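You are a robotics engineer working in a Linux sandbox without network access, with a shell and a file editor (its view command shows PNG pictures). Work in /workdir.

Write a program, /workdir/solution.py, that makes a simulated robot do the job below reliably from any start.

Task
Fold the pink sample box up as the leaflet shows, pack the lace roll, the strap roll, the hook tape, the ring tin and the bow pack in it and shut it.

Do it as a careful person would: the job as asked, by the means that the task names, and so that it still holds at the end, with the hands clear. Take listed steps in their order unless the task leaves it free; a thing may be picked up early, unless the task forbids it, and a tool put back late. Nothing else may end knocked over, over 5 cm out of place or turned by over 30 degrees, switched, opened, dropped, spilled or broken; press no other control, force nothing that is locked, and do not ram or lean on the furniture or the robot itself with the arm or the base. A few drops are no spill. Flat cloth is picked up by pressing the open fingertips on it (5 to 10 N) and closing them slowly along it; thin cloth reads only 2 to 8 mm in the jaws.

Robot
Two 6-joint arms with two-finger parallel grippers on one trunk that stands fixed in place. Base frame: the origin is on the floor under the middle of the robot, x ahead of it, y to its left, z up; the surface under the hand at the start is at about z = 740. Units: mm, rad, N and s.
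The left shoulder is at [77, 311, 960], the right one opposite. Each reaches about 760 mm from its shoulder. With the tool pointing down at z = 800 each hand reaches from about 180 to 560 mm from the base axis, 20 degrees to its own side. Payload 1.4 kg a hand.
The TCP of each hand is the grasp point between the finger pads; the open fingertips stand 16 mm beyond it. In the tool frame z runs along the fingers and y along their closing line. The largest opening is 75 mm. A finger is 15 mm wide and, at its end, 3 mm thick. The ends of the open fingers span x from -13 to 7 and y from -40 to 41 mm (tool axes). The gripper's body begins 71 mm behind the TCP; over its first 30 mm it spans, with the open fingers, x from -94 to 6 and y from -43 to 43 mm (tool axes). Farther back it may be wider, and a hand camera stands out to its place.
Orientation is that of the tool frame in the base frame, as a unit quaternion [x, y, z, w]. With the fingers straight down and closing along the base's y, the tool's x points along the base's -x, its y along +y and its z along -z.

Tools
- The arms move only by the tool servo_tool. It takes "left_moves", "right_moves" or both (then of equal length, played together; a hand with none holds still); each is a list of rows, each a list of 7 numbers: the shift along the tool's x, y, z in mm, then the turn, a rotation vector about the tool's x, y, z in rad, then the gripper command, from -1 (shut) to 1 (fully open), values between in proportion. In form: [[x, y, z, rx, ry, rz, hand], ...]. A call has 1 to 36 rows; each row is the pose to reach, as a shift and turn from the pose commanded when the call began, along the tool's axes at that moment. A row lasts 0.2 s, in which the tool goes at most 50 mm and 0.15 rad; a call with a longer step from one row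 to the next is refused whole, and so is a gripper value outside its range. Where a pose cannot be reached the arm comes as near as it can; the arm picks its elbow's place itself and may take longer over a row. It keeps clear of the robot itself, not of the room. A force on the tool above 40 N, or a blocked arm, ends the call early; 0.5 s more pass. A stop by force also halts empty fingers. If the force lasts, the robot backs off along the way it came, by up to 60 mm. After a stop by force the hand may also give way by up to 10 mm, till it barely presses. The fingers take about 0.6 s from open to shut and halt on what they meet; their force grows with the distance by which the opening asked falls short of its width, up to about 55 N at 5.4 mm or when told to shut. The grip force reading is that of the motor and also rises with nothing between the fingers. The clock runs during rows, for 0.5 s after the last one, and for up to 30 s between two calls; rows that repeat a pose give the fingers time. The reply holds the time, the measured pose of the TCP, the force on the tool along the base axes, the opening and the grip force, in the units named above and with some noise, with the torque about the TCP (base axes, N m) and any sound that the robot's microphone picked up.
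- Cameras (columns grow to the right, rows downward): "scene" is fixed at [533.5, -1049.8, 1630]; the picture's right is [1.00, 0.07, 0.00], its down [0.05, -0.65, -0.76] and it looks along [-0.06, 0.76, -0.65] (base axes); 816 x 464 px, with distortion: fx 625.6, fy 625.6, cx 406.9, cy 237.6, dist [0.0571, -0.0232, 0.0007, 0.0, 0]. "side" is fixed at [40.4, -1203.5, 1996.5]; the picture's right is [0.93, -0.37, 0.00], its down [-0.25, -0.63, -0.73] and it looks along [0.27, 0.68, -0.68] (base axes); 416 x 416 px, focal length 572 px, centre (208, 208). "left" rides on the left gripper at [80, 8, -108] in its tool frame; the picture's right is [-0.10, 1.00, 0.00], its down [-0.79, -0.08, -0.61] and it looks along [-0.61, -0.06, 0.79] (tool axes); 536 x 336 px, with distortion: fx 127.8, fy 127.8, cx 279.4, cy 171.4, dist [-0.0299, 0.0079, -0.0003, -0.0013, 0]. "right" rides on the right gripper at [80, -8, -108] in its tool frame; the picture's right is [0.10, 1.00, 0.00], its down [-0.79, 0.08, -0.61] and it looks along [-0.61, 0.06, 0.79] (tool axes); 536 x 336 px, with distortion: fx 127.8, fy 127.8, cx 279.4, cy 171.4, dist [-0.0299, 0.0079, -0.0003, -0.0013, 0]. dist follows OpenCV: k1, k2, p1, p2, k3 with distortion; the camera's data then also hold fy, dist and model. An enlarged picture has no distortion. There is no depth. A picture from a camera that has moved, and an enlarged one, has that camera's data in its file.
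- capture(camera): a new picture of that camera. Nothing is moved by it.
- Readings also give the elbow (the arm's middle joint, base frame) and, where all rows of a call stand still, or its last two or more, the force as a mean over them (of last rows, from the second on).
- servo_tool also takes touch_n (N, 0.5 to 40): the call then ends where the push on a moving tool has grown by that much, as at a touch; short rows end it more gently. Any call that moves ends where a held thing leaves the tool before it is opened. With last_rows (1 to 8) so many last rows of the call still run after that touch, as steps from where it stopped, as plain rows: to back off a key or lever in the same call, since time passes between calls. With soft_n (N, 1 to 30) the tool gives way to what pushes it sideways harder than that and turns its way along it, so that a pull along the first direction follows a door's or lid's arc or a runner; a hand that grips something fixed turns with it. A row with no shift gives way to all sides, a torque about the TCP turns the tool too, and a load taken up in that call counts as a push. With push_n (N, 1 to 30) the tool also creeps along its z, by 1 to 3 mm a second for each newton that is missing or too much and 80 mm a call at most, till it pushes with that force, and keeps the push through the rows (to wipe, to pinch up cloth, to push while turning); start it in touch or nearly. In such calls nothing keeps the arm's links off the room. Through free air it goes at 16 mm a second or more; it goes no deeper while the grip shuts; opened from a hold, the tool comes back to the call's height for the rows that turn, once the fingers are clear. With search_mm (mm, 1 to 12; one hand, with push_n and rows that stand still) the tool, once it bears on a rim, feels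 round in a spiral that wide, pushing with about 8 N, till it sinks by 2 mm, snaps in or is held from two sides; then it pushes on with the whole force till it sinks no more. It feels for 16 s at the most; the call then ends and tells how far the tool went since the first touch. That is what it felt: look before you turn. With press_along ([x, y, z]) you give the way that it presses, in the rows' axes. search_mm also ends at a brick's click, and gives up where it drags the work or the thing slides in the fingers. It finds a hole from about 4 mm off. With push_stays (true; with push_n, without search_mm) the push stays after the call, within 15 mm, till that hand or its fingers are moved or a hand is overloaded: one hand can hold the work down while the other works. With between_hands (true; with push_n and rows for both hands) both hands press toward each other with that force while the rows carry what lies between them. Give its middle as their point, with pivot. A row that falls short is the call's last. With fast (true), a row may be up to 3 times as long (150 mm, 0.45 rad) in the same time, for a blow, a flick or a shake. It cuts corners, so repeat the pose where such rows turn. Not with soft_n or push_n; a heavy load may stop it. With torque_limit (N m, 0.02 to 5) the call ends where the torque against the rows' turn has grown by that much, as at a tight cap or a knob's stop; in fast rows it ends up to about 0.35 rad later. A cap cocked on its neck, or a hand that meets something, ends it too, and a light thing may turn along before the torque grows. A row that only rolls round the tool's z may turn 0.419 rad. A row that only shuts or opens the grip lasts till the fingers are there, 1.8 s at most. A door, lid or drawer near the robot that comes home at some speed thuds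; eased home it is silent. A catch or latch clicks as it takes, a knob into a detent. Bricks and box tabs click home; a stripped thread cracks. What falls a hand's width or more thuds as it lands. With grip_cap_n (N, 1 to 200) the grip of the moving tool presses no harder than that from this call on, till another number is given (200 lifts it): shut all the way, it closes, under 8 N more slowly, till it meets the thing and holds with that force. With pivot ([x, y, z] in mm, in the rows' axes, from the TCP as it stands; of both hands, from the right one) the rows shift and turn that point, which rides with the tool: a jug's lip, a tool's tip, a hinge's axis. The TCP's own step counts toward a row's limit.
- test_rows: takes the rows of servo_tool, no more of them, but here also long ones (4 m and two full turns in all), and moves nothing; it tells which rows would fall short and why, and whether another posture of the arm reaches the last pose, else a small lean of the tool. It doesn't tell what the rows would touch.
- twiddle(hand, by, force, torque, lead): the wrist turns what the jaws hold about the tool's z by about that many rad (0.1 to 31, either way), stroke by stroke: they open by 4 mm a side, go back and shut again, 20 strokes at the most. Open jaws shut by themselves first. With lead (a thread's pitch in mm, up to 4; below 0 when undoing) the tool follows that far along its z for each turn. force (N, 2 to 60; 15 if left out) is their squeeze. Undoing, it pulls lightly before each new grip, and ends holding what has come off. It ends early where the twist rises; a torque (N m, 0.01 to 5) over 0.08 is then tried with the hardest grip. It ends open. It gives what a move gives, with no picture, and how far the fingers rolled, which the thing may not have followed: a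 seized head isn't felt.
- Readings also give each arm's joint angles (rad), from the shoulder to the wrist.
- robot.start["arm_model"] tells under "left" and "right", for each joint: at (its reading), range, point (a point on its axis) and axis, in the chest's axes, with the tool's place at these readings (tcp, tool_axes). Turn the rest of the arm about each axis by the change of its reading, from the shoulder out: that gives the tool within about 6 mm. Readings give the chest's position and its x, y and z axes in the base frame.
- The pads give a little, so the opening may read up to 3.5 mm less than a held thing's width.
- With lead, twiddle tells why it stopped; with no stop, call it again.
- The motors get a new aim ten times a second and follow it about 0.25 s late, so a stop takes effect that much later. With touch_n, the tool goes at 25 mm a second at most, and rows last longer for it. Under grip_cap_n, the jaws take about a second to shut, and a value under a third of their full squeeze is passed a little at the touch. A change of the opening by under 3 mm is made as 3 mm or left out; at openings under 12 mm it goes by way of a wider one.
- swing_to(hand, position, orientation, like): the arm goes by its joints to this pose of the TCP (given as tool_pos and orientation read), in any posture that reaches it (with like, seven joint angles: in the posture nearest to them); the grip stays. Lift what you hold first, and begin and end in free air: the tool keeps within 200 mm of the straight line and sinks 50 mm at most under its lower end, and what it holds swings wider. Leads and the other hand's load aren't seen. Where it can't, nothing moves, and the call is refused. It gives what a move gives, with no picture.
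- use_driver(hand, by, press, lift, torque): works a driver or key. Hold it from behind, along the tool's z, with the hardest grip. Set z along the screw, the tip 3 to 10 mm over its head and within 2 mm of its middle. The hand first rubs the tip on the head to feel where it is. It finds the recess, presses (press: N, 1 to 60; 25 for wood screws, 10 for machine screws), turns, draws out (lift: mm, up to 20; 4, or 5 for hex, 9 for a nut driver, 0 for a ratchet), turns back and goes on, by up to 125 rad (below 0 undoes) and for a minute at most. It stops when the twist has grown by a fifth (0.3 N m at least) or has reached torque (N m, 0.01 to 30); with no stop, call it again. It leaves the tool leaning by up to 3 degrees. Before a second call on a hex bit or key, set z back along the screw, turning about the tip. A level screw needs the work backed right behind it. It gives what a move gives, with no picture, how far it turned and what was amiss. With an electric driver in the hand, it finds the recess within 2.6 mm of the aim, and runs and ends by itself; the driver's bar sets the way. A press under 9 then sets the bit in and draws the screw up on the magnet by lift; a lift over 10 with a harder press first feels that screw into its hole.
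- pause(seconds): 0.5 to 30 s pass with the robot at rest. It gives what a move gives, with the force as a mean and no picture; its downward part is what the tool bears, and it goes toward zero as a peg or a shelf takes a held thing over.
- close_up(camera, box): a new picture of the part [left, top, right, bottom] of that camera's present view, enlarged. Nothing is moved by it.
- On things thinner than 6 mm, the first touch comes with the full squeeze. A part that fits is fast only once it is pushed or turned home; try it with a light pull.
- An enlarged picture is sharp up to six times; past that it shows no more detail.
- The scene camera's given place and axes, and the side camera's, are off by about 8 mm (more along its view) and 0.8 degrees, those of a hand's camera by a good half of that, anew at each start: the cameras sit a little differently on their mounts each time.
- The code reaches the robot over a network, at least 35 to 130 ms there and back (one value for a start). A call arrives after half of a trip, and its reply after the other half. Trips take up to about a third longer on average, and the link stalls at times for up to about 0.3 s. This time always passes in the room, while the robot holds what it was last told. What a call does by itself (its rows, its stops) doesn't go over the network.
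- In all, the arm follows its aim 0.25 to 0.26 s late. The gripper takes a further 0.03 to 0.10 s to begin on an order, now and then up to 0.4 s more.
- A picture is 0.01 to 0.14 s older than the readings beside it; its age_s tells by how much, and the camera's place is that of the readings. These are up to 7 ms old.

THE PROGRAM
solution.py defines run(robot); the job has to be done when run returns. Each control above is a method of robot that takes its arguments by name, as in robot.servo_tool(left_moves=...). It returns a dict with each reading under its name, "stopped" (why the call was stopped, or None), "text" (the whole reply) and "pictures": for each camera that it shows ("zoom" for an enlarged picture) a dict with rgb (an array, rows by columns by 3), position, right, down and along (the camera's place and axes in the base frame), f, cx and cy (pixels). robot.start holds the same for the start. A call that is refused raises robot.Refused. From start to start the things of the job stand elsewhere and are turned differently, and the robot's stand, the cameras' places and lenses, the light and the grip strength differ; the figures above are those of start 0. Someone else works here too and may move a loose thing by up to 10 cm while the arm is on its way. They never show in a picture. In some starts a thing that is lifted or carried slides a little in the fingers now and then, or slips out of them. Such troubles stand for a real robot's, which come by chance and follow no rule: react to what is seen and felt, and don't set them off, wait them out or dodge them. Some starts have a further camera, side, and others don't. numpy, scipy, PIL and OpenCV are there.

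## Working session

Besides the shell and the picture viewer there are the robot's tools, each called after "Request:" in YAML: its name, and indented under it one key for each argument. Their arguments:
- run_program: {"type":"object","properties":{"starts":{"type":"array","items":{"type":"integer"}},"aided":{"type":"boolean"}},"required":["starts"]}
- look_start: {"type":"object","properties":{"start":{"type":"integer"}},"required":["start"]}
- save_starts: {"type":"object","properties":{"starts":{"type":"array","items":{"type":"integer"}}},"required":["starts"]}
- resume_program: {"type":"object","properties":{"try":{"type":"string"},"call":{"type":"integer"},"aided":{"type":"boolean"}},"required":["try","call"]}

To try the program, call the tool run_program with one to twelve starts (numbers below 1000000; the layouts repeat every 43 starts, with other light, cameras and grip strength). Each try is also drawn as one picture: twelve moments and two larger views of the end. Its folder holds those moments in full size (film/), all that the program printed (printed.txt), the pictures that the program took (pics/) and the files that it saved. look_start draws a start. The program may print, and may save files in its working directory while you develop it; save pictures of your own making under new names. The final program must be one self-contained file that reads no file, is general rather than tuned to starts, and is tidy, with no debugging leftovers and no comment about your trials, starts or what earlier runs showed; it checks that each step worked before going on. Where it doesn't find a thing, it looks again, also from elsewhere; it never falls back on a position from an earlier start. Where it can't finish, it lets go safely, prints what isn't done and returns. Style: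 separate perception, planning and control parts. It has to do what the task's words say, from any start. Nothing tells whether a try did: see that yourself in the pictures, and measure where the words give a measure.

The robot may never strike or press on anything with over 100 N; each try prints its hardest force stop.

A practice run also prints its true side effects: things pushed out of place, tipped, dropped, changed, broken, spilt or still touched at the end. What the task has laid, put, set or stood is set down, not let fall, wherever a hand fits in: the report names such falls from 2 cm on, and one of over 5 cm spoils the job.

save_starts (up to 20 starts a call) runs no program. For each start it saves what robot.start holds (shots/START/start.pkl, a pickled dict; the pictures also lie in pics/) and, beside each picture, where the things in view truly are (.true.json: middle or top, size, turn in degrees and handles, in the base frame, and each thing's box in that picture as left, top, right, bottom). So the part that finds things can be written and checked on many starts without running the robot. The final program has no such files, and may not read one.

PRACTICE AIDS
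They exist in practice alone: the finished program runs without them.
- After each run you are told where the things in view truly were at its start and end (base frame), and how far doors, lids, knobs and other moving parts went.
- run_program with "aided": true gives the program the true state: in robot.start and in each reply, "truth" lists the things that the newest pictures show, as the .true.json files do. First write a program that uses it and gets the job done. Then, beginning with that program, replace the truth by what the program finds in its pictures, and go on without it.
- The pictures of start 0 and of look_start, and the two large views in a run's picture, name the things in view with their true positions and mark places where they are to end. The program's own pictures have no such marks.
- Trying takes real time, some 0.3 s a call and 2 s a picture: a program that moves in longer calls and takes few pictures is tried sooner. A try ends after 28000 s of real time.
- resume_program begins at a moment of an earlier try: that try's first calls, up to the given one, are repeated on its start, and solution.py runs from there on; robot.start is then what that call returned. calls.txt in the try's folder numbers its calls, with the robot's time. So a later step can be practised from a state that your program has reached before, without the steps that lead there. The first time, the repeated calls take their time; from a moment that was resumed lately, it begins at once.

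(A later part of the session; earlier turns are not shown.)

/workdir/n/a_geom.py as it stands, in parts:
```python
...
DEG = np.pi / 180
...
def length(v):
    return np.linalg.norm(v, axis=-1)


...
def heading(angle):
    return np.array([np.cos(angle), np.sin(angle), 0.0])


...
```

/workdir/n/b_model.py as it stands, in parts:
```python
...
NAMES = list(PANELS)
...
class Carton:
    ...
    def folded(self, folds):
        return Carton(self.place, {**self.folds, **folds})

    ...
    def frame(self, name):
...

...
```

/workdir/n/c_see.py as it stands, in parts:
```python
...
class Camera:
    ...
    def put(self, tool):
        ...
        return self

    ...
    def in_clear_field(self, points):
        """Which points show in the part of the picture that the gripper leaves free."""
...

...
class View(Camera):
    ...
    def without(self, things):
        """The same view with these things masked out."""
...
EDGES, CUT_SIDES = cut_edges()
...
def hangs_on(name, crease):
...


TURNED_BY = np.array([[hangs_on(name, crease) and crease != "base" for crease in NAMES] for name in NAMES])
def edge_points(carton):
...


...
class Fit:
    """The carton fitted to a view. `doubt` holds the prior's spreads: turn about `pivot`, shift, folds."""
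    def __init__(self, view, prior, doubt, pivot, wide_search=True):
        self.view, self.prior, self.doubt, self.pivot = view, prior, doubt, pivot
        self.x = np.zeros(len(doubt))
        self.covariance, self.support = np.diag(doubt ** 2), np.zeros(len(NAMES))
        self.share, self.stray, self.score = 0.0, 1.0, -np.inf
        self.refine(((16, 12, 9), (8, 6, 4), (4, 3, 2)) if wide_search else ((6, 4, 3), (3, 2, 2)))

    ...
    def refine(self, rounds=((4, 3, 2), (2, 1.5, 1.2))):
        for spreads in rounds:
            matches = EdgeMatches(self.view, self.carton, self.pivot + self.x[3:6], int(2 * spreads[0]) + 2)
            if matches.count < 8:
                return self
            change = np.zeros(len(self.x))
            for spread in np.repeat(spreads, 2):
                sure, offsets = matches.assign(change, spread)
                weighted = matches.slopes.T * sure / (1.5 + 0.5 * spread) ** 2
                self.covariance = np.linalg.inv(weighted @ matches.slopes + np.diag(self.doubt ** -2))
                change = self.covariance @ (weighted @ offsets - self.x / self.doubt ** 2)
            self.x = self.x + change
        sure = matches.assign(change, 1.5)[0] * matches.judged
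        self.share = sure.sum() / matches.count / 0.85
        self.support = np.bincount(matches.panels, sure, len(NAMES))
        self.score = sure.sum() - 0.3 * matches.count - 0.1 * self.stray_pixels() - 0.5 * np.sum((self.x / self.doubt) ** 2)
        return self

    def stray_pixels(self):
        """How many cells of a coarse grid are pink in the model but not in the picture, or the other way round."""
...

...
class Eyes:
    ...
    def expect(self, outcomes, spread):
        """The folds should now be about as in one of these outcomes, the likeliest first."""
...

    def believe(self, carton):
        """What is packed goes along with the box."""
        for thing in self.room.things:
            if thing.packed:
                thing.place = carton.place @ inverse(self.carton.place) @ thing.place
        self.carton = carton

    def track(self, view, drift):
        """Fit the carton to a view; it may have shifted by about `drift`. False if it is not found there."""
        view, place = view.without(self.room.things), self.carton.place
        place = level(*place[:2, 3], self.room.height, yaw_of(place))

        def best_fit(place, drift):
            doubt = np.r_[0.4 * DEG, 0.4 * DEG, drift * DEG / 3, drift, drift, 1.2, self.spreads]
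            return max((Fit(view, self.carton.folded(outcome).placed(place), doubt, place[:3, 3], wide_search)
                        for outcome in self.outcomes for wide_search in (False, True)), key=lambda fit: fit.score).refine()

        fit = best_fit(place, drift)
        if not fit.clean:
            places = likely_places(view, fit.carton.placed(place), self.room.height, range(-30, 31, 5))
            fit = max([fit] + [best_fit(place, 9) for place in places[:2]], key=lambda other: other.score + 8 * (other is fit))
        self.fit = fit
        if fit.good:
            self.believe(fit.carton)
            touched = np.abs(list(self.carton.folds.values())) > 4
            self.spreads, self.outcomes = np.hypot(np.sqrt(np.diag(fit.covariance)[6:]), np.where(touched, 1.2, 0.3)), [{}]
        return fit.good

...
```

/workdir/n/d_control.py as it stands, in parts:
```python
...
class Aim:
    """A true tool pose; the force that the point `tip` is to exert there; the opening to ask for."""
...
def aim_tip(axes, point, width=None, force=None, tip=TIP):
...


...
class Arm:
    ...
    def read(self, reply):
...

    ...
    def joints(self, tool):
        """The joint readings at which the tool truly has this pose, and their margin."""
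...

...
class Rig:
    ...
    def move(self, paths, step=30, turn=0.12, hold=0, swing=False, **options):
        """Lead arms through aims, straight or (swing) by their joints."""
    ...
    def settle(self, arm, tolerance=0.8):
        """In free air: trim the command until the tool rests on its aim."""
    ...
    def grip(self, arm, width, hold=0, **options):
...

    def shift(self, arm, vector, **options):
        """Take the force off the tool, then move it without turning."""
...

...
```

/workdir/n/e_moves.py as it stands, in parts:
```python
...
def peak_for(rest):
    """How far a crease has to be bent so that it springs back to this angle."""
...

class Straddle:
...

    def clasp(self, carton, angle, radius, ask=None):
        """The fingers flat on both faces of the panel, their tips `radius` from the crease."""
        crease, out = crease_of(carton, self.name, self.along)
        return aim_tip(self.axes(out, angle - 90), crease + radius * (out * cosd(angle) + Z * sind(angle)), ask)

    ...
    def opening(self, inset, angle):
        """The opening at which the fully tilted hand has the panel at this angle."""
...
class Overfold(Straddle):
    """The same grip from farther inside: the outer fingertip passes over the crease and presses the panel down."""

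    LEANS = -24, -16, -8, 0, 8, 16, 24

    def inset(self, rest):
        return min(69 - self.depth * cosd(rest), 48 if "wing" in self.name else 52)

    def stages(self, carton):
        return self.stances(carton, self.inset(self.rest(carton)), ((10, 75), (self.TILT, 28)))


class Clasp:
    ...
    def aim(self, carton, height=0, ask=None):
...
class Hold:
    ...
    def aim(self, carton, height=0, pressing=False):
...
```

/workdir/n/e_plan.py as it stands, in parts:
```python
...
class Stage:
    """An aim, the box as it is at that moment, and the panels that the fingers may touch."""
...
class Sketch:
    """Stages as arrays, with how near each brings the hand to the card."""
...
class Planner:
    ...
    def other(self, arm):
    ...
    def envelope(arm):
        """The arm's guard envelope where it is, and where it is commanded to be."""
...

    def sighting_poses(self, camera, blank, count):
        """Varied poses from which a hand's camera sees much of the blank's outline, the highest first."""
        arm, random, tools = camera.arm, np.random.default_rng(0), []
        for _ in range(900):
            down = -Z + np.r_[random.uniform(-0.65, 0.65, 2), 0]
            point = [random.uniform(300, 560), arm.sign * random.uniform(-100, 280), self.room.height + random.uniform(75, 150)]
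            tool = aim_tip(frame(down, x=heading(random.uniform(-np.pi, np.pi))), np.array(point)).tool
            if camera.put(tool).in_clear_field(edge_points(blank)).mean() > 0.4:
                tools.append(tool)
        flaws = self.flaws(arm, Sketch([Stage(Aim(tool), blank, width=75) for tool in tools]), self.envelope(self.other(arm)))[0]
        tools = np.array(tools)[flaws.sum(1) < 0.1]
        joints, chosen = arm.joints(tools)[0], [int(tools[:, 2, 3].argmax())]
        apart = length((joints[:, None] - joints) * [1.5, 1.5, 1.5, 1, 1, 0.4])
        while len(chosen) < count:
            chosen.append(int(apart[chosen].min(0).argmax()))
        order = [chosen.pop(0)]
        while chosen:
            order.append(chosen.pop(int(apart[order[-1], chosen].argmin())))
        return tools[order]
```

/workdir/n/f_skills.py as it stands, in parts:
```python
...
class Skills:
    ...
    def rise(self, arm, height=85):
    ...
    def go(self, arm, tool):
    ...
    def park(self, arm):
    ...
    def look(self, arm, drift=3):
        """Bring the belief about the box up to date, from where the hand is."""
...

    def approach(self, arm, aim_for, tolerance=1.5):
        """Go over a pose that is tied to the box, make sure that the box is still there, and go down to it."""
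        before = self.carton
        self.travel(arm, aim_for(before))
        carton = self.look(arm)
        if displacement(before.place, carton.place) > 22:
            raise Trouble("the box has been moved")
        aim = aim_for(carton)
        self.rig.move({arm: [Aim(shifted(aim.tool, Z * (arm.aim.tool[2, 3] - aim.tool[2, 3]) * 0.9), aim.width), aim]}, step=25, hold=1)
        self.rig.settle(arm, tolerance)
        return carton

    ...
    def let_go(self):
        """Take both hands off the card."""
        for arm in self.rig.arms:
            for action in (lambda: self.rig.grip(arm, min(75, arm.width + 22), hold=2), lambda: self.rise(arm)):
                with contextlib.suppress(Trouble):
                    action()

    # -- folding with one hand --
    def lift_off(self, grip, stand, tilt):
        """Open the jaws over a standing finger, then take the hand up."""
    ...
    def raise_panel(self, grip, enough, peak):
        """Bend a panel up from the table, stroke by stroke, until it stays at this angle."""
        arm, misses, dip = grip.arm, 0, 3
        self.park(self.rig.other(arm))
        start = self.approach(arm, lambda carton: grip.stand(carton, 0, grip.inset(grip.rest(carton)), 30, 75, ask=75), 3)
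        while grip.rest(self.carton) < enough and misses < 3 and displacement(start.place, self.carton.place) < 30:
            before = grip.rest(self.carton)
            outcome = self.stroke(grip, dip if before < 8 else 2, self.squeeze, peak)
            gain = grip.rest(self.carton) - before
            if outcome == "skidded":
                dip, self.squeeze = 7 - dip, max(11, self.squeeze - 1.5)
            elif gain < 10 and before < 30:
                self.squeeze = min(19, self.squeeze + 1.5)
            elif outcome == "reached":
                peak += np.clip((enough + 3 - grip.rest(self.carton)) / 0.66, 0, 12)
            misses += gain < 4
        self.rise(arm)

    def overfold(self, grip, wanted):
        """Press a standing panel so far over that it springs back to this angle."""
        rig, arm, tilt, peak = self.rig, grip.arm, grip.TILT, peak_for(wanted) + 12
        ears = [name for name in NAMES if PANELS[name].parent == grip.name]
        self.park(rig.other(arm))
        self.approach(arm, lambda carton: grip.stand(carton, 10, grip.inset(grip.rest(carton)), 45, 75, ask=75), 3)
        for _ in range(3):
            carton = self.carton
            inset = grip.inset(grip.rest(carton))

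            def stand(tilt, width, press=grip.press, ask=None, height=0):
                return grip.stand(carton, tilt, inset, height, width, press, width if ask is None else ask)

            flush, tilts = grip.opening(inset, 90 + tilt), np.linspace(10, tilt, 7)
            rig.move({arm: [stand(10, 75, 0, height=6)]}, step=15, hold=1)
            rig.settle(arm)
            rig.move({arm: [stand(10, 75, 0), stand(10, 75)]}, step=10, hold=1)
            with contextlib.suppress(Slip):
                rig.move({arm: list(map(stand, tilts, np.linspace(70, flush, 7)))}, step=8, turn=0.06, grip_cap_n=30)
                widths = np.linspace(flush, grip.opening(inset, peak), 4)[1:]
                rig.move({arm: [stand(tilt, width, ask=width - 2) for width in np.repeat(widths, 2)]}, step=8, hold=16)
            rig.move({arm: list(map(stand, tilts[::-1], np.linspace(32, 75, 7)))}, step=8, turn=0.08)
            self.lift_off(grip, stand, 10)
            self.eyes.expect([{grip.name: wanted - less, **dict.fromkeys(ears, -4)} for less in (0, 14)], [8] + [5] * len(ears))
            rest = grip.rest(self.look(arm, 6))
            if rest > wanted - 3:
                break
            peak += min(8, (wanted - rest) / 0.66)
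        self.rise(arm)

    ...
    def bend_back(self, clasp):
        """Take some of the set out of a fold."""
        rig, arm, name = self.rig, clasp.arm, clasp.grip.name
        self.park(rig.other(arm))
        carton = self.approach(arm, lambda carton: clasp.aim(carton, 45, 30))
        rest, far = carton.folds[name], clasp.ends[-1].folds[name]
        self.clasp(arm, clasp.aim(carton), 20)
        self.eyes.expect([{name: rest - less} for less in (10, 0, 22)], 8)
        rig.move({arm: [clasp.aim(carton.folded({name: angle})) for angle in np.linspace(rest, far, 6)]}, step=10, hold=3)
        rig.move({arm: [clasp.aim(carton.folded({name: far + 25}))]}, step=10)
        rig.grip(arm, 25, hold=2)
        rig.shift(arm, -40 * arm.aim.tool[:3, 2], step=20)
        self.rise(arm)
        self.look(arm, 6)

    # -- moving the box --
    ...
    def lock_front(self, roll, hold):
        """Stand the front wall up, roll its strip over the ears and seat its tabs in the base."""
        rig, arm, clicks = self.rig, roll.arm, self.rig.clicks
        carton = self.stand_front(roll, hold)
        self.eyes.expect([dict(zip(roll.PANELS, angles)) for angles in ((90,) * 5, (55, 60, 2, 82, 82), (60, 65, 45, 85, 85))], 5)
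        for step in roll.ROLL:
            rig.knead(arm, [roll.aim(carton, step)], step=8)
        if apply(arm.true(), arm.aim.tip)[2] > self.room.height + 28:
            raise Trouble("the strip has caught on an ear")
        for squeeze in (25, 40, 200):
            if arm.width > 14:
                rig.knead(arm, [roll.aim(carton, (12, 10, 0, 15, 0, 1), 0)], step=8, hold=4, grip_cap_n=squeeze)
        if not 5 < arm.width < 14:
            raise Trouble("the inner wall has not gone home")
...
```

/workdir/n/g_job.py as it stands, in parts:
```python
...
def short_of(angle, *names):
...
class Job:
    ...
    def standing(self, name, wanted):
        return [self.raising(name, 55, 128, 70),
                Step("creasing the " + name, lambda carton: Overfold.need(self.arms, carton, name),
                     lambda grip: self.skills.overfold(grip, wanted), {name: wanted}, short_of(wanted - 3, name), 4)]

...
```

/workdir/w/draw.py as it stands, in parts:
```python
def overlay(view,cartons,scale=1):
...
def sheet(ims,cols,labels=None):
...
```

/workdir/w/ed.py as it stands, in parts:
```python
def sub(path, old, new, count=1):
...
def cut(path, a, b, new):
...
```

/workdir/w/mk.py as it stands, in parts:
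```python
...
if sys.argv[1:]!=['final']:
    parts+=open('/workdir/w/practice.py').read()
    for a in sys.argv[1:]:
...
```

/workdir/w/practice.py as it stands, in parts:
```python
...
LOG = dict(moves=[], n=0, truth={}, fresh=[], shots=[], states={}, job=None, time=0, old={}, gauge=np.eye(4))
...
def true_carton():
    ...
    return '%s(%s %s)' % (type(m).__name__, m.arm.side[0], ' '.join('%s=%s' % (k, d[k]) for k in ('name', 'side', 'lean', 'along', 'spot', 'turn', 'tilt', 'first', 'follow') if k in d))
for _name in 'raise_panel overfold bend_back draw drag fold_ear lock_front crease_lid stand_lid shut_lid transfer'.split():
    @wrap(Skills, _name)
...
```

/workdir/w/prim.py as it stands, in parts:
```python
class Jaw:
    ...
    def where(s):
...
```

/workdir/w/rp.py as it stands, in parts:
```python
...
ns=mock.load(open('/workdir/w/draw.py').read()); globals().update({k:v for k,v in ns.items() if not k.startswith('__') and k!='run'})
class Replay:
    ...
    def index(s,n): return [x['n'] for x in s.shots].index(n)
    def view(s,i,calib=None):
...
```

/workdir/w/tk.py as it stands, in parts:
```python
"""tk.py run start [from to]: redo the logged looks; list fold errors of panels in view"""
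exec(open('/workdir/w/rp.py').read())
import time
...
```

```bash
cd /workdir; cat > w/sh.py <<'EOF'
"""sh.py run:start:n ... : overlay of the tracker's result (green) and the fit with true folds (blue)"""
exec(open('/workdir/w/rp.py').read())
LOG['offline']=True; ns['say']=lambda *a:None
ims=[];labels=[];cache={}
for a in sys.argv[1:]:
    run,st,n=map(int,a.split(':'))
    if (run,st) not in cache: cache={(run,st):Replay(run,st)}
    R=cache[run,st]; i=R.index(n); x=R.shots[i]; v=R.view(i); e=R.eyes; e.track(v,x.get('drift',6)); t=true_carton(); g=e.fit
    f=Fit(v.without(e.room.things),t,np.r_[[2*DEG]*3,[8]*3,[0.3]*len(NAMES)],v.tool[:3,3]).refine()
    ims.append(overlay(v,[g.carton,f.carton],1.4)); labels.append('%s fit %.0f/%.2f/%.2f true %.0f/%.2f/%.2f'%(a,g.score,g.share,g.stray,f.score,f.share,f.stray))
    print(labels[-1], f.x[:3]/DEG, f.x[3:6], 'fit', g.x[:3]/DEG, g.x[3:6])
sheet(ims,2,labels)
EOF
OMP_NUM_THREADS=1 python3 w/sh.py 61:8:232 61:0:81 61:0:96 61:5:261
```

```text
61:8:232 fit 44/0.88/0.09 true 58/0.96/0.08 [-0.1  0.3  0.2] [ 0.5  4.7 -1. ] fit [-0.1  0.3  0.3] [0.9 0.3 2.3]
61:0:81 fit 67/0.90/0.04 true 68/0.90/0.04 [-0.2 -0.   0.6] [ 1.8 -2.3  1.9] fit [-0.1 -0.2 -0.3] [ 3.1 -1.2  1.3]
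61:0:96 fit 84/0.98/0.03 true 99/1.00/0.02 [0.1 0.  0.1] [-0.1  0.4 -0.4] fit [-0.1  0.3 -1.9] [10.   3.4 -0.4]
61:5:261 fit 41/0.83/0.08 true 67/0.98/0.08 [ 0.1 -0.4 -0.1] [-0.  -0.  -1.5] fit [-0.5 -0.8 -0.6] [0.5 1.3 3. ]
```

View /workdir/w/m.png

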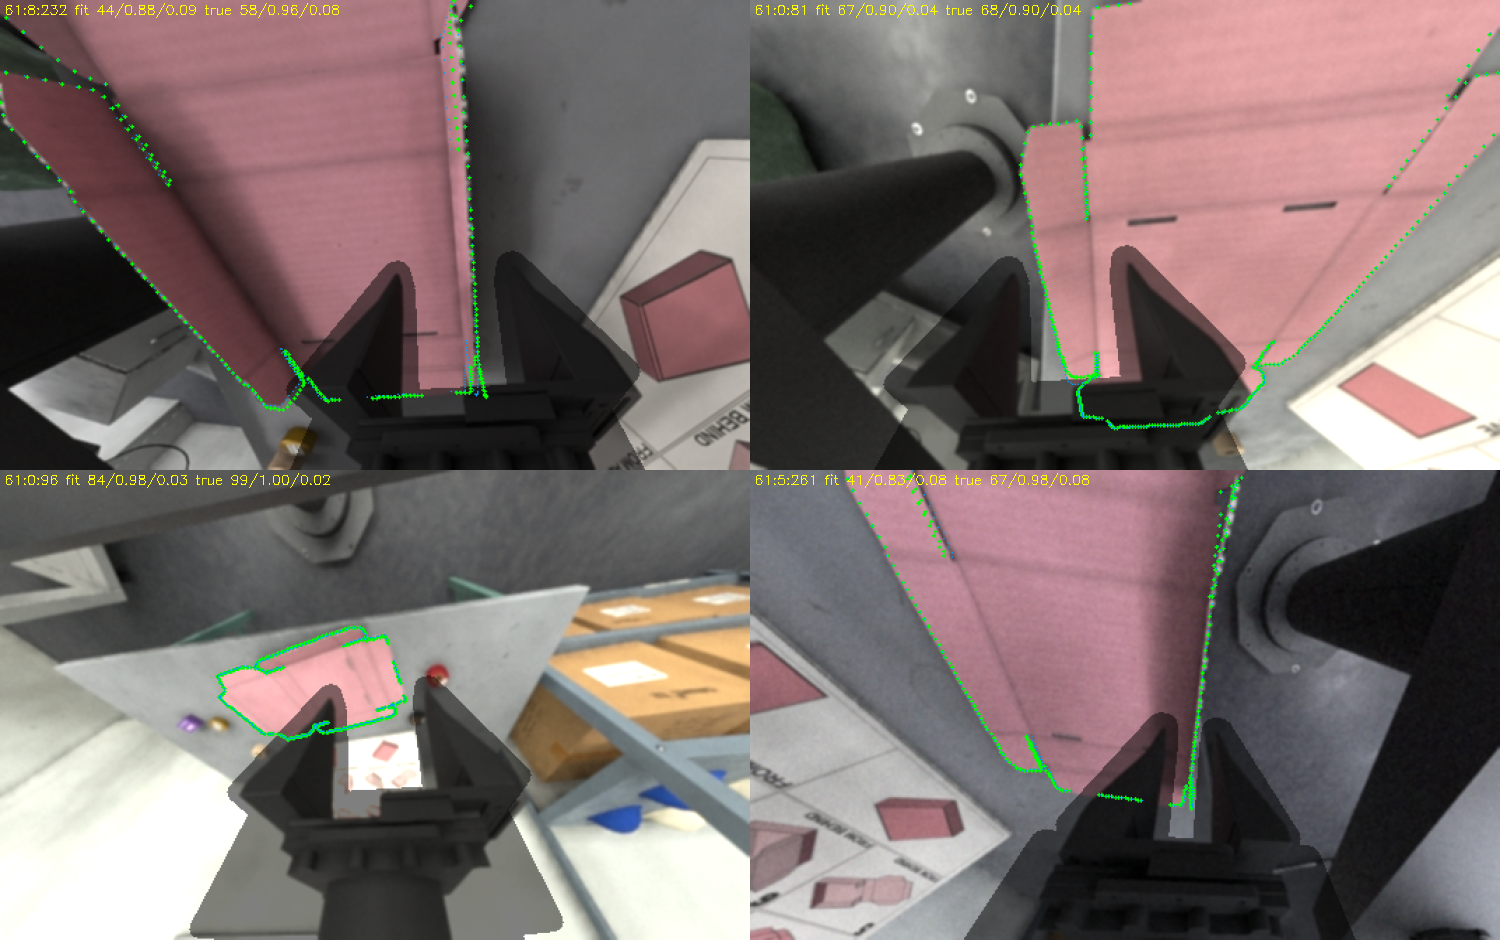

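```bash
cd /workdir; python3 w/lg.py 061 all | grep "overfold\|####" | cut -c1-230; sed -n 21,58p n/c_see.py
```

```text
##### 061_start0
127 >> overfold Overfold(l right side -1 L-8 A56) 88 cost 0.9. {rs=79 rbe=-7 !rbe:-7}
182 >> overfold Overfold(l right side -1 L0 A0) 88 cost 0. {rfe=-8} {rs=87 rfe=-11 rbe=-9}
237 >> overfold Overfold(l left side 1 L0 A-28) 88 cost 0.3. {ls=81 lbe=-3} {ls=86 lfe=-4}
724 >> overfold Overfold(r right lid wing 1 L16 A-25) 89 cost 2.1. {rlw=89}
##### 061_start3
108 >> overfold Overfold(l right side -1 L-16 A56) 88 cost 1.6. {rs=80 rbe=-5 !rbe:-6} {rs=85 rfe=-5}
210 >> overfold Overfold(l left side 1 L0 A0) 88 cost 0.1. {ls=77 lbe=-7 !lbe:-7} {ls=88 lfe=-4 lbe=-2 E5,0,1.2}
608 >> overfold Overfold(r left lid wing -1 L16 A-25) 89 cost 1.5 {lbe=81} {llw=90}
##### 061_start5
197 >> overfold Overfold(r right side 1 L-8 A-56) 88 cost 0.5. {rs=82 rfe=-4 rbe=-3} {rs=86 rbe=-6}
305 >> overfold Overfold(r left side -1 L0 A28) 88 cost 0.2. {ls=83 lfe=-5 lbe=-5} {ls=87 lbe=-9}
731 >> overfold Overfold(r right lid wing -1 L0 A0) 89 cost 0.3. {rlw=90}
817 >> overfold Overfold(r left lid wing -1 L0 A0) 89 cost 0.1. {llw=90}
##### 061_start8
112 >> overfold Overfold(l left side -1 L0 A28) 88 cost 0.1. {ls=78} {ls=82} {lfe=-3 lbe=-3}
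218 >> overfold Overfold(l right side 1 L8 A0) 88 cost 1. {rs=86 rfe=-7 E6,5,0.6 !rs:+7,rfe:-7}
class Camera:
    """A hand's camera, for one of its pictures and at the arm's readings of that time."""

    def __init__(self, picture, arm):
        self.arm, self.q, self.shape = arm, arm.q, picture["rgb"].shape[:2]
        self.f, self.centre = picture["f"], np.array([picture["cx"], picture["cy"]])
        axes = Rotation.from_matrix(np.stack([picture[key] for key in ("right", "down", "along")], 1)).as_matrix()
        self.seat = inverse(arm.reading) @ pose(axes, picture["position"])
        self.put(arm.pose_at(arm.q))

    def put(self, tool):
        self.tool, self.camera = tool, tool @ self.seat @ self.arm.eye
        return self

    def project(self, points):
        """Pixels and depths."""
        local = apply(inverse(self.camera), points)
        return self.f * local[..., :2] / np.maximum(local[..., 2:], 1) + self.centre, local[..., 2]

    def rays(self, pixels):
        flat = (pixels - self.centre) / self.f
        return np.concatenate([flat, np.ones_like(flat[..., :1])], -1) @ self.camera[:3, :3].T

    def in_clear_field(self, points):
        """Which points show in the part of the picture that the gripper leaves free."""
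        pixels, depths = self.project(points)
        aside, down = np.moveaxis((pixels - self.centre) / self.f, -1, 0)
        return (depths > 40) & (np.abs(aside) < 1.7) & (down > -1.25) & (down < np.where(np.abs(aside) > 0.75, 0.5, -0.05))

    def box_around(self, points):
        """The part of the picture that holds these points, to be enlarged."""
        size = np.array(self.shape[::-1])
        pixels = np.clip(self.project(points)[0], 0, size * [1, 0.75])
        middle, half = (pixels.max(0) + pixels.min(0)) / 2, (pixels.max(0) - pixels.min(0)) / 2 + 25
        half = size * np.clip(np.max(half / size), 0.22, 0.42)
        middle = np.clip(middle, half, size - half)
        return [int(v) for v in (*(middle - half), *(middle + half))]
```

```bash
cd /workdir; python3 - <<'EOF'
import sys; sys.path.insert(0,'w')
from ed import *
sub('n/c_see.py','''        self.covariance, self.support = np.diag(doubt ** 2), np.zeros(len(NAMES))
        self.share, self.stray, self.score = 0.0, 1.0, -np.inf
''','''        self.covariance, self.visible, self.support = np.diag(doubt ** 2), np.zeros(len(NAMES)), np.zeros(len(NAMES))
        self.share, self.stray, self.evidence, self.score = 0.0, 1.0, -np.inf, -np.inf
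''')
sub('n/c_see.py','''        self.support = np.bincount(matches.panels, sure, len(NAMES))
        self.score = sure.sum() - 0.3 * matches.count - 0.1 * self.stray_pixels() - 0.5 * np.sum((self.x / self.doubt) ** 2)
        return self
''','''        self.visible, self.support = (np.bincount(matches.panels, weights, len(NAMES)) for weights in (matches.judged, sure))
        self.evidence = sure.sum() - 0.3 * matches.count - 0.1 * self.stray_pixels()
        self.score = self.evidence - 0.5 * np.sum((self.x / self.doubt) ** 2)
        return self

    @property
    def suspects(self):
        """For each crease: whether it turns a panel whose edges are not found, without being borne out by its own."""
        missing = (self.visible > 4) & (self.support < 0.45 * self.visible)
        return TURNED_BY[missing].any(0) & (self.support < 0.7 * self.visible + 4) & (np.array(NAMES) != "inner wall")

    def amended(self):
        """The fit after trying all angles for the suspect creases."""
        fit = self
        for index, name in enumerate(NAMES):
            if fit.suspects[index]:
                doubt = np.r_[fit.doubt[:6], np.where(fit.suspects, 6, fit.doubt[6:])]
                best = max((Fit(fit.view, fit.carton.folded({name: angle}), doubt, fit.pivot, False) for angle in range(0, 121, 12)),
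                           key=lambda trial: trial.score).refine()
                if best.score > fit.evidence + 3 and best.support.sum() > fit.support.sum() + 2:
                    fit = best
        return fit
''')
sub('n/c_see.py','''key=lambda other: other.score + 8 * (other is fit))
        self.fit = fit
''','''key=lambda other: other.score + 8 * (other is fit))
        fit = fit.amended() if fit.share > 0.4 else fit
        self.fit = fit
''')
sub('n/c_see.py','''    def believe(self, carton):''','''    def doubt_folds(self):
        """Leave every crease that has been bent, or that hangs on one, open to a fresh measurement."""
        bent = np.abs(list(self.carton.folds.values())) > 4
        self.spreads = np.maximum(self.spreads, 4 * TURNED_BY[:, bent].any(1))

    def believe(self, carton):''')
cut('n/e_plan.py','    def sighting_poses(','        joints, chosen = arm.joints(tools)[0], [int','''    def viewpoints(self, camera, carton, points, heights):
        """Clear poses for a hand, and the share of some points that its camera has in view from each."""
        arm, random, tools = camera.arm, np.random.default_rng(0), []
        for _ in range(900):
            down = -Z + np.r_[random.uniform(-0.65, 0.65, 2), 0]
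            point = [random.uniform(300, 560), arm.sign * random.uniform(-100, 280), self.room.height + random.uniform(*heights)]
            tools.append(aim_tip(frame(down, x=heading(random.uniform(-np.pi, np.pi))), np.array(point)).tool)
        shares = np.array([camera.put(tool).in_clear_field(points).mean() for tool in tools])
        tools, shares = np.array(tools)[shares > 0.4], shares[shares > 0.4]
        flaws = self.flaws(arm, Sketch([Stage(Aim(tool), carton, width=75) for tool in tools]), self.envelope(self.other(arm)))[0]
        return tools[flaws.sum(1) < 0.1], shares[flaws.sum(1) < 0.1]

    def inspection_pose(self, camera, carton, names):
        """A pose, not far from the hand's present one, for a good look at some panels and the rest of the box."""
        arm, points = camera.arm, edge_points(carton)
        wanted = points[np.isin(EDGES[:, 0], [index for index, name in enumerate(NAMES) if any(hangs_on(name, n) for n in names)])]
        tools, shares = self.viewpoints(camera, carton, np.vstack([points[::6], np.resize(wanted, (50, 3))]), (85, 170))
        costs = [length(camera.put(tool).camera[:3, 3] - wanted.mean(0)) / 200 + length(arm.joints(tool)[0] - arm.q) / 3 for tool in tools]
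        return tools[np.argmin(costs - 5 * shares)] if len(tools) else arm.aim.tool

    def sighting_poses(self, camera, blank, count):
        """Varied poses from which a hand's camera sees much of the blank's outline, the highest first."""
        arm, tools = camera.arm, self.viewpoints(camera, blank, edge_points(blank), (75, 150))[0]
''')
sub('n/f_skills.py','''    def approach(self''','''    def inspect(self, arm, names):
        """Go where some panels and the rest of the box show well, and measure the folds afresh."""
        self.park(self.rig.other(arm))
        self.go(arm, self.planner.inspection_pose(self.eyes.cameras[arm], self.carton, names))
        self.eyes.doubt_folds()
        return self.look(arm, 6)

    def approach(self''')
cut('n/f_skills.py','    def overfold(self','    def clasp(self','''    def overfold(self, grip, peak):
        """Press a standing panel over to this angle."""
        rig, arm, tilt = self.rig, grip.arm, grip.TILT
        self.park(rig.other(arm))
        carton = self.approach(arm, lambda carton: grip.stand(carton, 10, grip.inset(grip.rest(carton)), 45, 75, ask=75), 3)
        inset = grip.inset(grip.rest(carton))

        def stand(tilt, width, press=grip.press, ask=None, height=0):
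            return grip.stand(carton, tilt, inset, height, width, press, width if ask is None else ask)

        flush, tilts = grip.opening(inset, 90 + tilt), np.linspace(10, tilt, 7)
        rig.move({arm: [stand(10, 75, 0, height=6)]}, step=15, hold=1)
        rig.settle(arm)
        rig.move({arm: [stand(10, 75, 0), stand(10, 75)]}, step=10, hold=1)
        self.eyes.expect([{grip.name: angle} for angle in (86, 72)], 8)
        with contextlib.suppress(Slip):
            rig.move({arm: list(map(stand, tilts, np.linspace(70, flush, 7)))}, step=8, turn=0.06, grip_cap_n=30)
            widths = np.linspace(flush, grip.opening(inset, peak), 4)[1:]
            rig.move({arm: [stand(tilt, width, ask=width - 2) for width in np.repeat(widths, 2)]}, step=8, hold=16)
        rig.move({arm: list(map(stand, tilts[::-1], np.linspace(32, 75, 7)))}, step=8, turn=0.08)
        self.lift_off(grip, stand, 10)
        self.rise(arm)

    def crease(self, grip, wanted):
        """Press a standing panel over, each time farther, until it springs back to this angle."""
        peak = peak_for(wanted) + grip.lag
        for _ in range(3):
            self.overfold(grip, peak)
            rest = grip.rest(self.inspect(grip.arm, [grip.name]))
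            if rest > wanted - 2:
                break
            peak += np.clip((wanted - rest) / 0.66, 3, 8)

''')
sub('n/e_moves.py','''    LEANS = -24, -16, -8, 0, 8, 16, 24

    def inset(self, rest):''','''    LEANS = -24, -16, -8, 0, 8, 16, 24

    @property
    def lag(self):
        """By how many degrees the panel stays behind the jaws, because the arm gives way."""
        return 12 if "wing" in self.name else 20

    def inset(self, rest):''')
sub('n/g_job.py','''lambda grip: self.skills.overfold(grip, wanted), {name: wanted}, short_of(wanted - 3, name), 4)]''','''lambda grip: self.skills.crease(grip, wanted), {name: wanted}, short_of(wanted - 2, name), 5)]''')
# inspections at the ends of the skills
sub('n/f_skills.py','''            misses += gain < 4
        self.rise(arm)
''','''            misses += gain < 4
        self.rise(arm)
        self.inspect(arm, [grip.name])
''')
sub('n/f_skills.py','''        rig.shift(arm, -40 * arm.aim.tool[:3, 2], step=20)
        self.rise(arm)
        self.look(arm, 6)
''','''        rig.shift(arm, -40 * arm.aim.tool[:3, 2], step=20)
        self.rise(arm)
        self.inspect(arm, [name])
''')
sub('n/f_skills.py','''        self.rise(arm)
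        self.rise(hold.arm)
        self.look(arm, 6)
''','''        self.rise(arm)
        self.rise(hold.arm)
        self.inspect(arm, [roll.name])
''')
sub('n/f_skills.py','''        self.rise(arm)
        self.look(arm)

    def crease_lid''','''        self.rise(arm)
        self.inspect(arm, roll.PANELS)

    def crease_lid''')
sub('n/f_skills.py','''        self.eyes.expect([dict(zip(roll.PANELS, angles)) for angles in ((90,) * 5, (55, 60, 2, 82, 82), (60, 65, 45, 85, 85))], 5)
''','''        self.eyes.expect([dict(zip(roll.PANELS + ("left side", "right side"), angles))
                          for angles in ((90, 84, 96, 90, 90, 89, 89), (55, 60, 2, 82, 82), (60, 65, 45, 85, 85))], 4)
''')
sub('w/practice.py',"'raise_panel overfold bend_back","'raise_panel crease bend_back")
EOF
export OMP_NUM_THREADS=1; (python3 w/tk.py 61 0 0 650; python3 w/tk.py 61 3 380 560) > w/o1.txt 2>&1 & (python3 w/tk.py 61 8 0 560; python3 w/tk.py 61 5 450 600) > w/o2.txt 2>&1; wait; cat w/o1.txt w/o2.txt | cut -c1-1500
```

```text
start 0 73 looks 28 off; 0.3s a look: 81 rs-16(21,26); 96 rs-7(35,26); 100 rs-7(35,26); 141 rbe-7(0,7); 157 rbe-6(-1,19); 161 rbe-5(-1,17); 251 lbe-4(1,9); 432 wt-9(55,18) rfe+5(85,12) lfe+8(82,3); 436 fw+6(44,7) lfe+8(82,3); 440 rfe+9(85,5); 449 fw+4(44,7); 491 fw+22(13,7) wt+46(58,29); 502 fw-5(13,5); 505 wt+6(58,21); 512 fw+8(13,5) wt-10(58,16); 544 fw+21(14,10) wt-25(60,12); 550 fw+22(13,7) wt-21(60,28); 558 fw+8(13,7) wt-10(60,9); 582 fw+38(12,11); 586 fw+21(12,9) wt-5(52,32) rfe+6(81,7) lfe+8(81,6); 590 wt-5(52,15); 594 wt+5(52,19) ls-5(85,26) lfe+5(81,13); 599 wt+5(52,32); 605 fw+4(13,7); 631 fw+77(12,7) wt+127(52,15); 635 fw+21(12,10) wt-5(52,32) rfe+7(81,7) lfe+8(81,8); 639 fw+78(12,4) wt+128(52,16) rfe+9(81,4) lfe+9(81,4); 643 BAD wt+127(52,22) rfe+9(81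,4) lfe+9(81,14)
start 3 16 looks 13 off; 0.3s a look: 420 rfe+8(83,8); 424 fw+4(46,4) lfe+8(82,3); 429 fw+4(46,7); 434 fw+4(46,3); 465 fw+12(14,9) wt-11(60,15); 473 fw+17(13,7) wt-12(60,23) rfe+4(80,17) lbe-5(84,12); 476 fw+11(13,9) wt-5(60,22); 481 fw+9(13,3) wt-11(60,19) lbe-5(84,5); 517 fw+21(13,11) wt-32(69,18) rfe+11(80,7) lfe+9(82,4) lbe-5(84,5); 521 fw+29(13,5) wt-17(69,32) ls-4(85,8) lfe+8(82,5) lbe-5(83,4); 526 fw+14(13,7) wt-7(69,22) ls-5(85,18); 531 wt-13(69,21) lbe-6(83,5); 557 fw+82(13,12) wt+121(59,24) rfe+10(80,3) ls-4(85,26) lfe+9(81,4) lbe-5(83,5)
start 8 62 looks 27 off; 0.4s a look: 80 ls+5(6,12); 90 ls+4(22,26); 158 rs-6(10,9); 232 rs+5(79,26); 237 rs+5(79,26) rfe-4(0,15); 242 wt+36(-0,6) rfe-4(0,12); 417 rfe+4(68,11); 422 rs-10(92,24) lbe+5(80,4); 447 wt+26(23,31) rfe+21(68,6) lbe+5(80,6); 451 fw+45(-0,7) wt+77(23,19) lfe+10(80,3) lbe+4(80,5); 455 wt-32(43,20) rfe+22(68,6); 459 fw+14(-0,7) wt-17(43,19) rfe+8(68,13); 464 fw+8(0,4) wt-24(43,27) rs-4(80,16); 469 fw+10(-0,7) wt-15(43,18) rs-12(92,26); 494 wt+4(43,32) rfe+17(73,6); 498 fw+40(-0,7) wt+127(43,21); 502 wt+18(43,21) rfe+15(73,6); 506 rfe+11(73,6); 516 rs-7(92,26); 517 rs-10(92,26); 527 wt+6(44,32) ls+5(78,26) lbe+10(70,9); 531 fw+20(-0,7) wt-16(44,18) rs-4(80,21) ls+4(78,12) lbe+10(70,4); 535 wt+18(44,30) rs-4(80,26); 544 lbe+4(70,4); 549 rs-7(92,26) rbe+4(84,3) lbe+4(70,4); 550 rs-11(92,25) rbe+4(84,4); 560 wt+8(44,32) ls+4(76,26) lbe+6(70,6)
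start 5 19 looks 14 off; 0.3s a look: 488 rfe+7(84,3); 492 wt+8(51,28) lfe+6(84,3); 496 wt+6(51,10); 500 wt+5(51,21) lfe+7(84,3); 538 fw+12(14,7) wt-27(50,17); 542 fw+32(14,9) wt-19(50,31) lfe+8(81,6); 546 wt-21(50,20) rfe+11(79,6) lfe+5(81,12); 550 ls-5(87,26) lfe+5(81,5); 555 fw+11(14,5) wt-6(50,22) ls-4(86,17); 560 fw+6(14,3) wt-9(50,20); 585 fw+32(14,7) wt+39(40,19); 589 fw+27(14,8) wt-11(40,32) lfe+14(76,6); 593 fw+10(14,3) wt-9(40,20) rfe+11(79,4) lfe+6(76,14); 597 ls-4(86,26) lfe+17(76,5)
```

```bash
cd /workdir; sed -i "s/'%s fit %.0f\/%.2f\/%.2f true %.0f\/%.2f\/%.2f'%(a,g.score,g.share,g.stray,f.score/'%s fit %.0f\/%.2f\/%.2f true %.0f\/%.2f\/%.2f'%(a,g.evidence,g.share,g.stray,f.evidence/; s/    print(labels\[-1\].*/    print(labels[-1], [(short(k),round(g.carton.folds[k]),round(t.folds[k]),int(g.visible[j]),int(g.support[j])) for j,k in enumerate(NAMES) if abs(g.carton.folds[k]-t.folds[k])>4])/" w/sh.py; OMP_NUM_THREADS=1 python3 w/sh.py 61:0:586 61:0:639 61:0:550 61:8:242 61:8:464 61:5:542
```

```text
61:0:586 fit 93/0.93/0.03 true 100/0.97/0.03 [('fw', 34, 12, 13, 10), ('wt', 23, 52, 2, 1), ('iw', 25, 0, 38, 28), ('rfe', 87, 81, 10, 6), ('lfe', 89, 81, 10, 6)]
61:0:639 fit 49/1.01/0.12 true 62/0.92/0.04 [('fw', 91, 12, 9, 7), ('wt', 90, 52, 1, 0), ('iw', 90, 0, 0, 0), ('rfe', 90, 81, 0, 0), ('lfe', 90, 81, 1, 0)]
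61:0:550 fit 103/0.96/0.01 true 109/0.98/0.01 [('fw', 34, 13, 9, 7), ('wt', 20, 60, 1, 0), ('iw', 20, 1, 29, 21), ('lfe', 90, 80, 0, 0)]
61:8:242 fit 80/0.97/0.03 true 90/1.00/0.03 [('wt', 36, 0, 1, 0)]
61:8:464 fit 65/0.93/0.07 true 69/0.96/0.07 [('fw', 8, 0, 7, 4), ('wt', 9, 43, 2, 1), ('iw', 12, 1, 32, 24)]
61:5:542 fit 109/0.94/0.01 true 115/0.97/0.01 [('fw', 46, 14, 13, 9), ('wt', 28, 50, 2, 1), ('rfe', 90, 79, 3, 1), ('lfe', 89, 81, 7, 4)]
```

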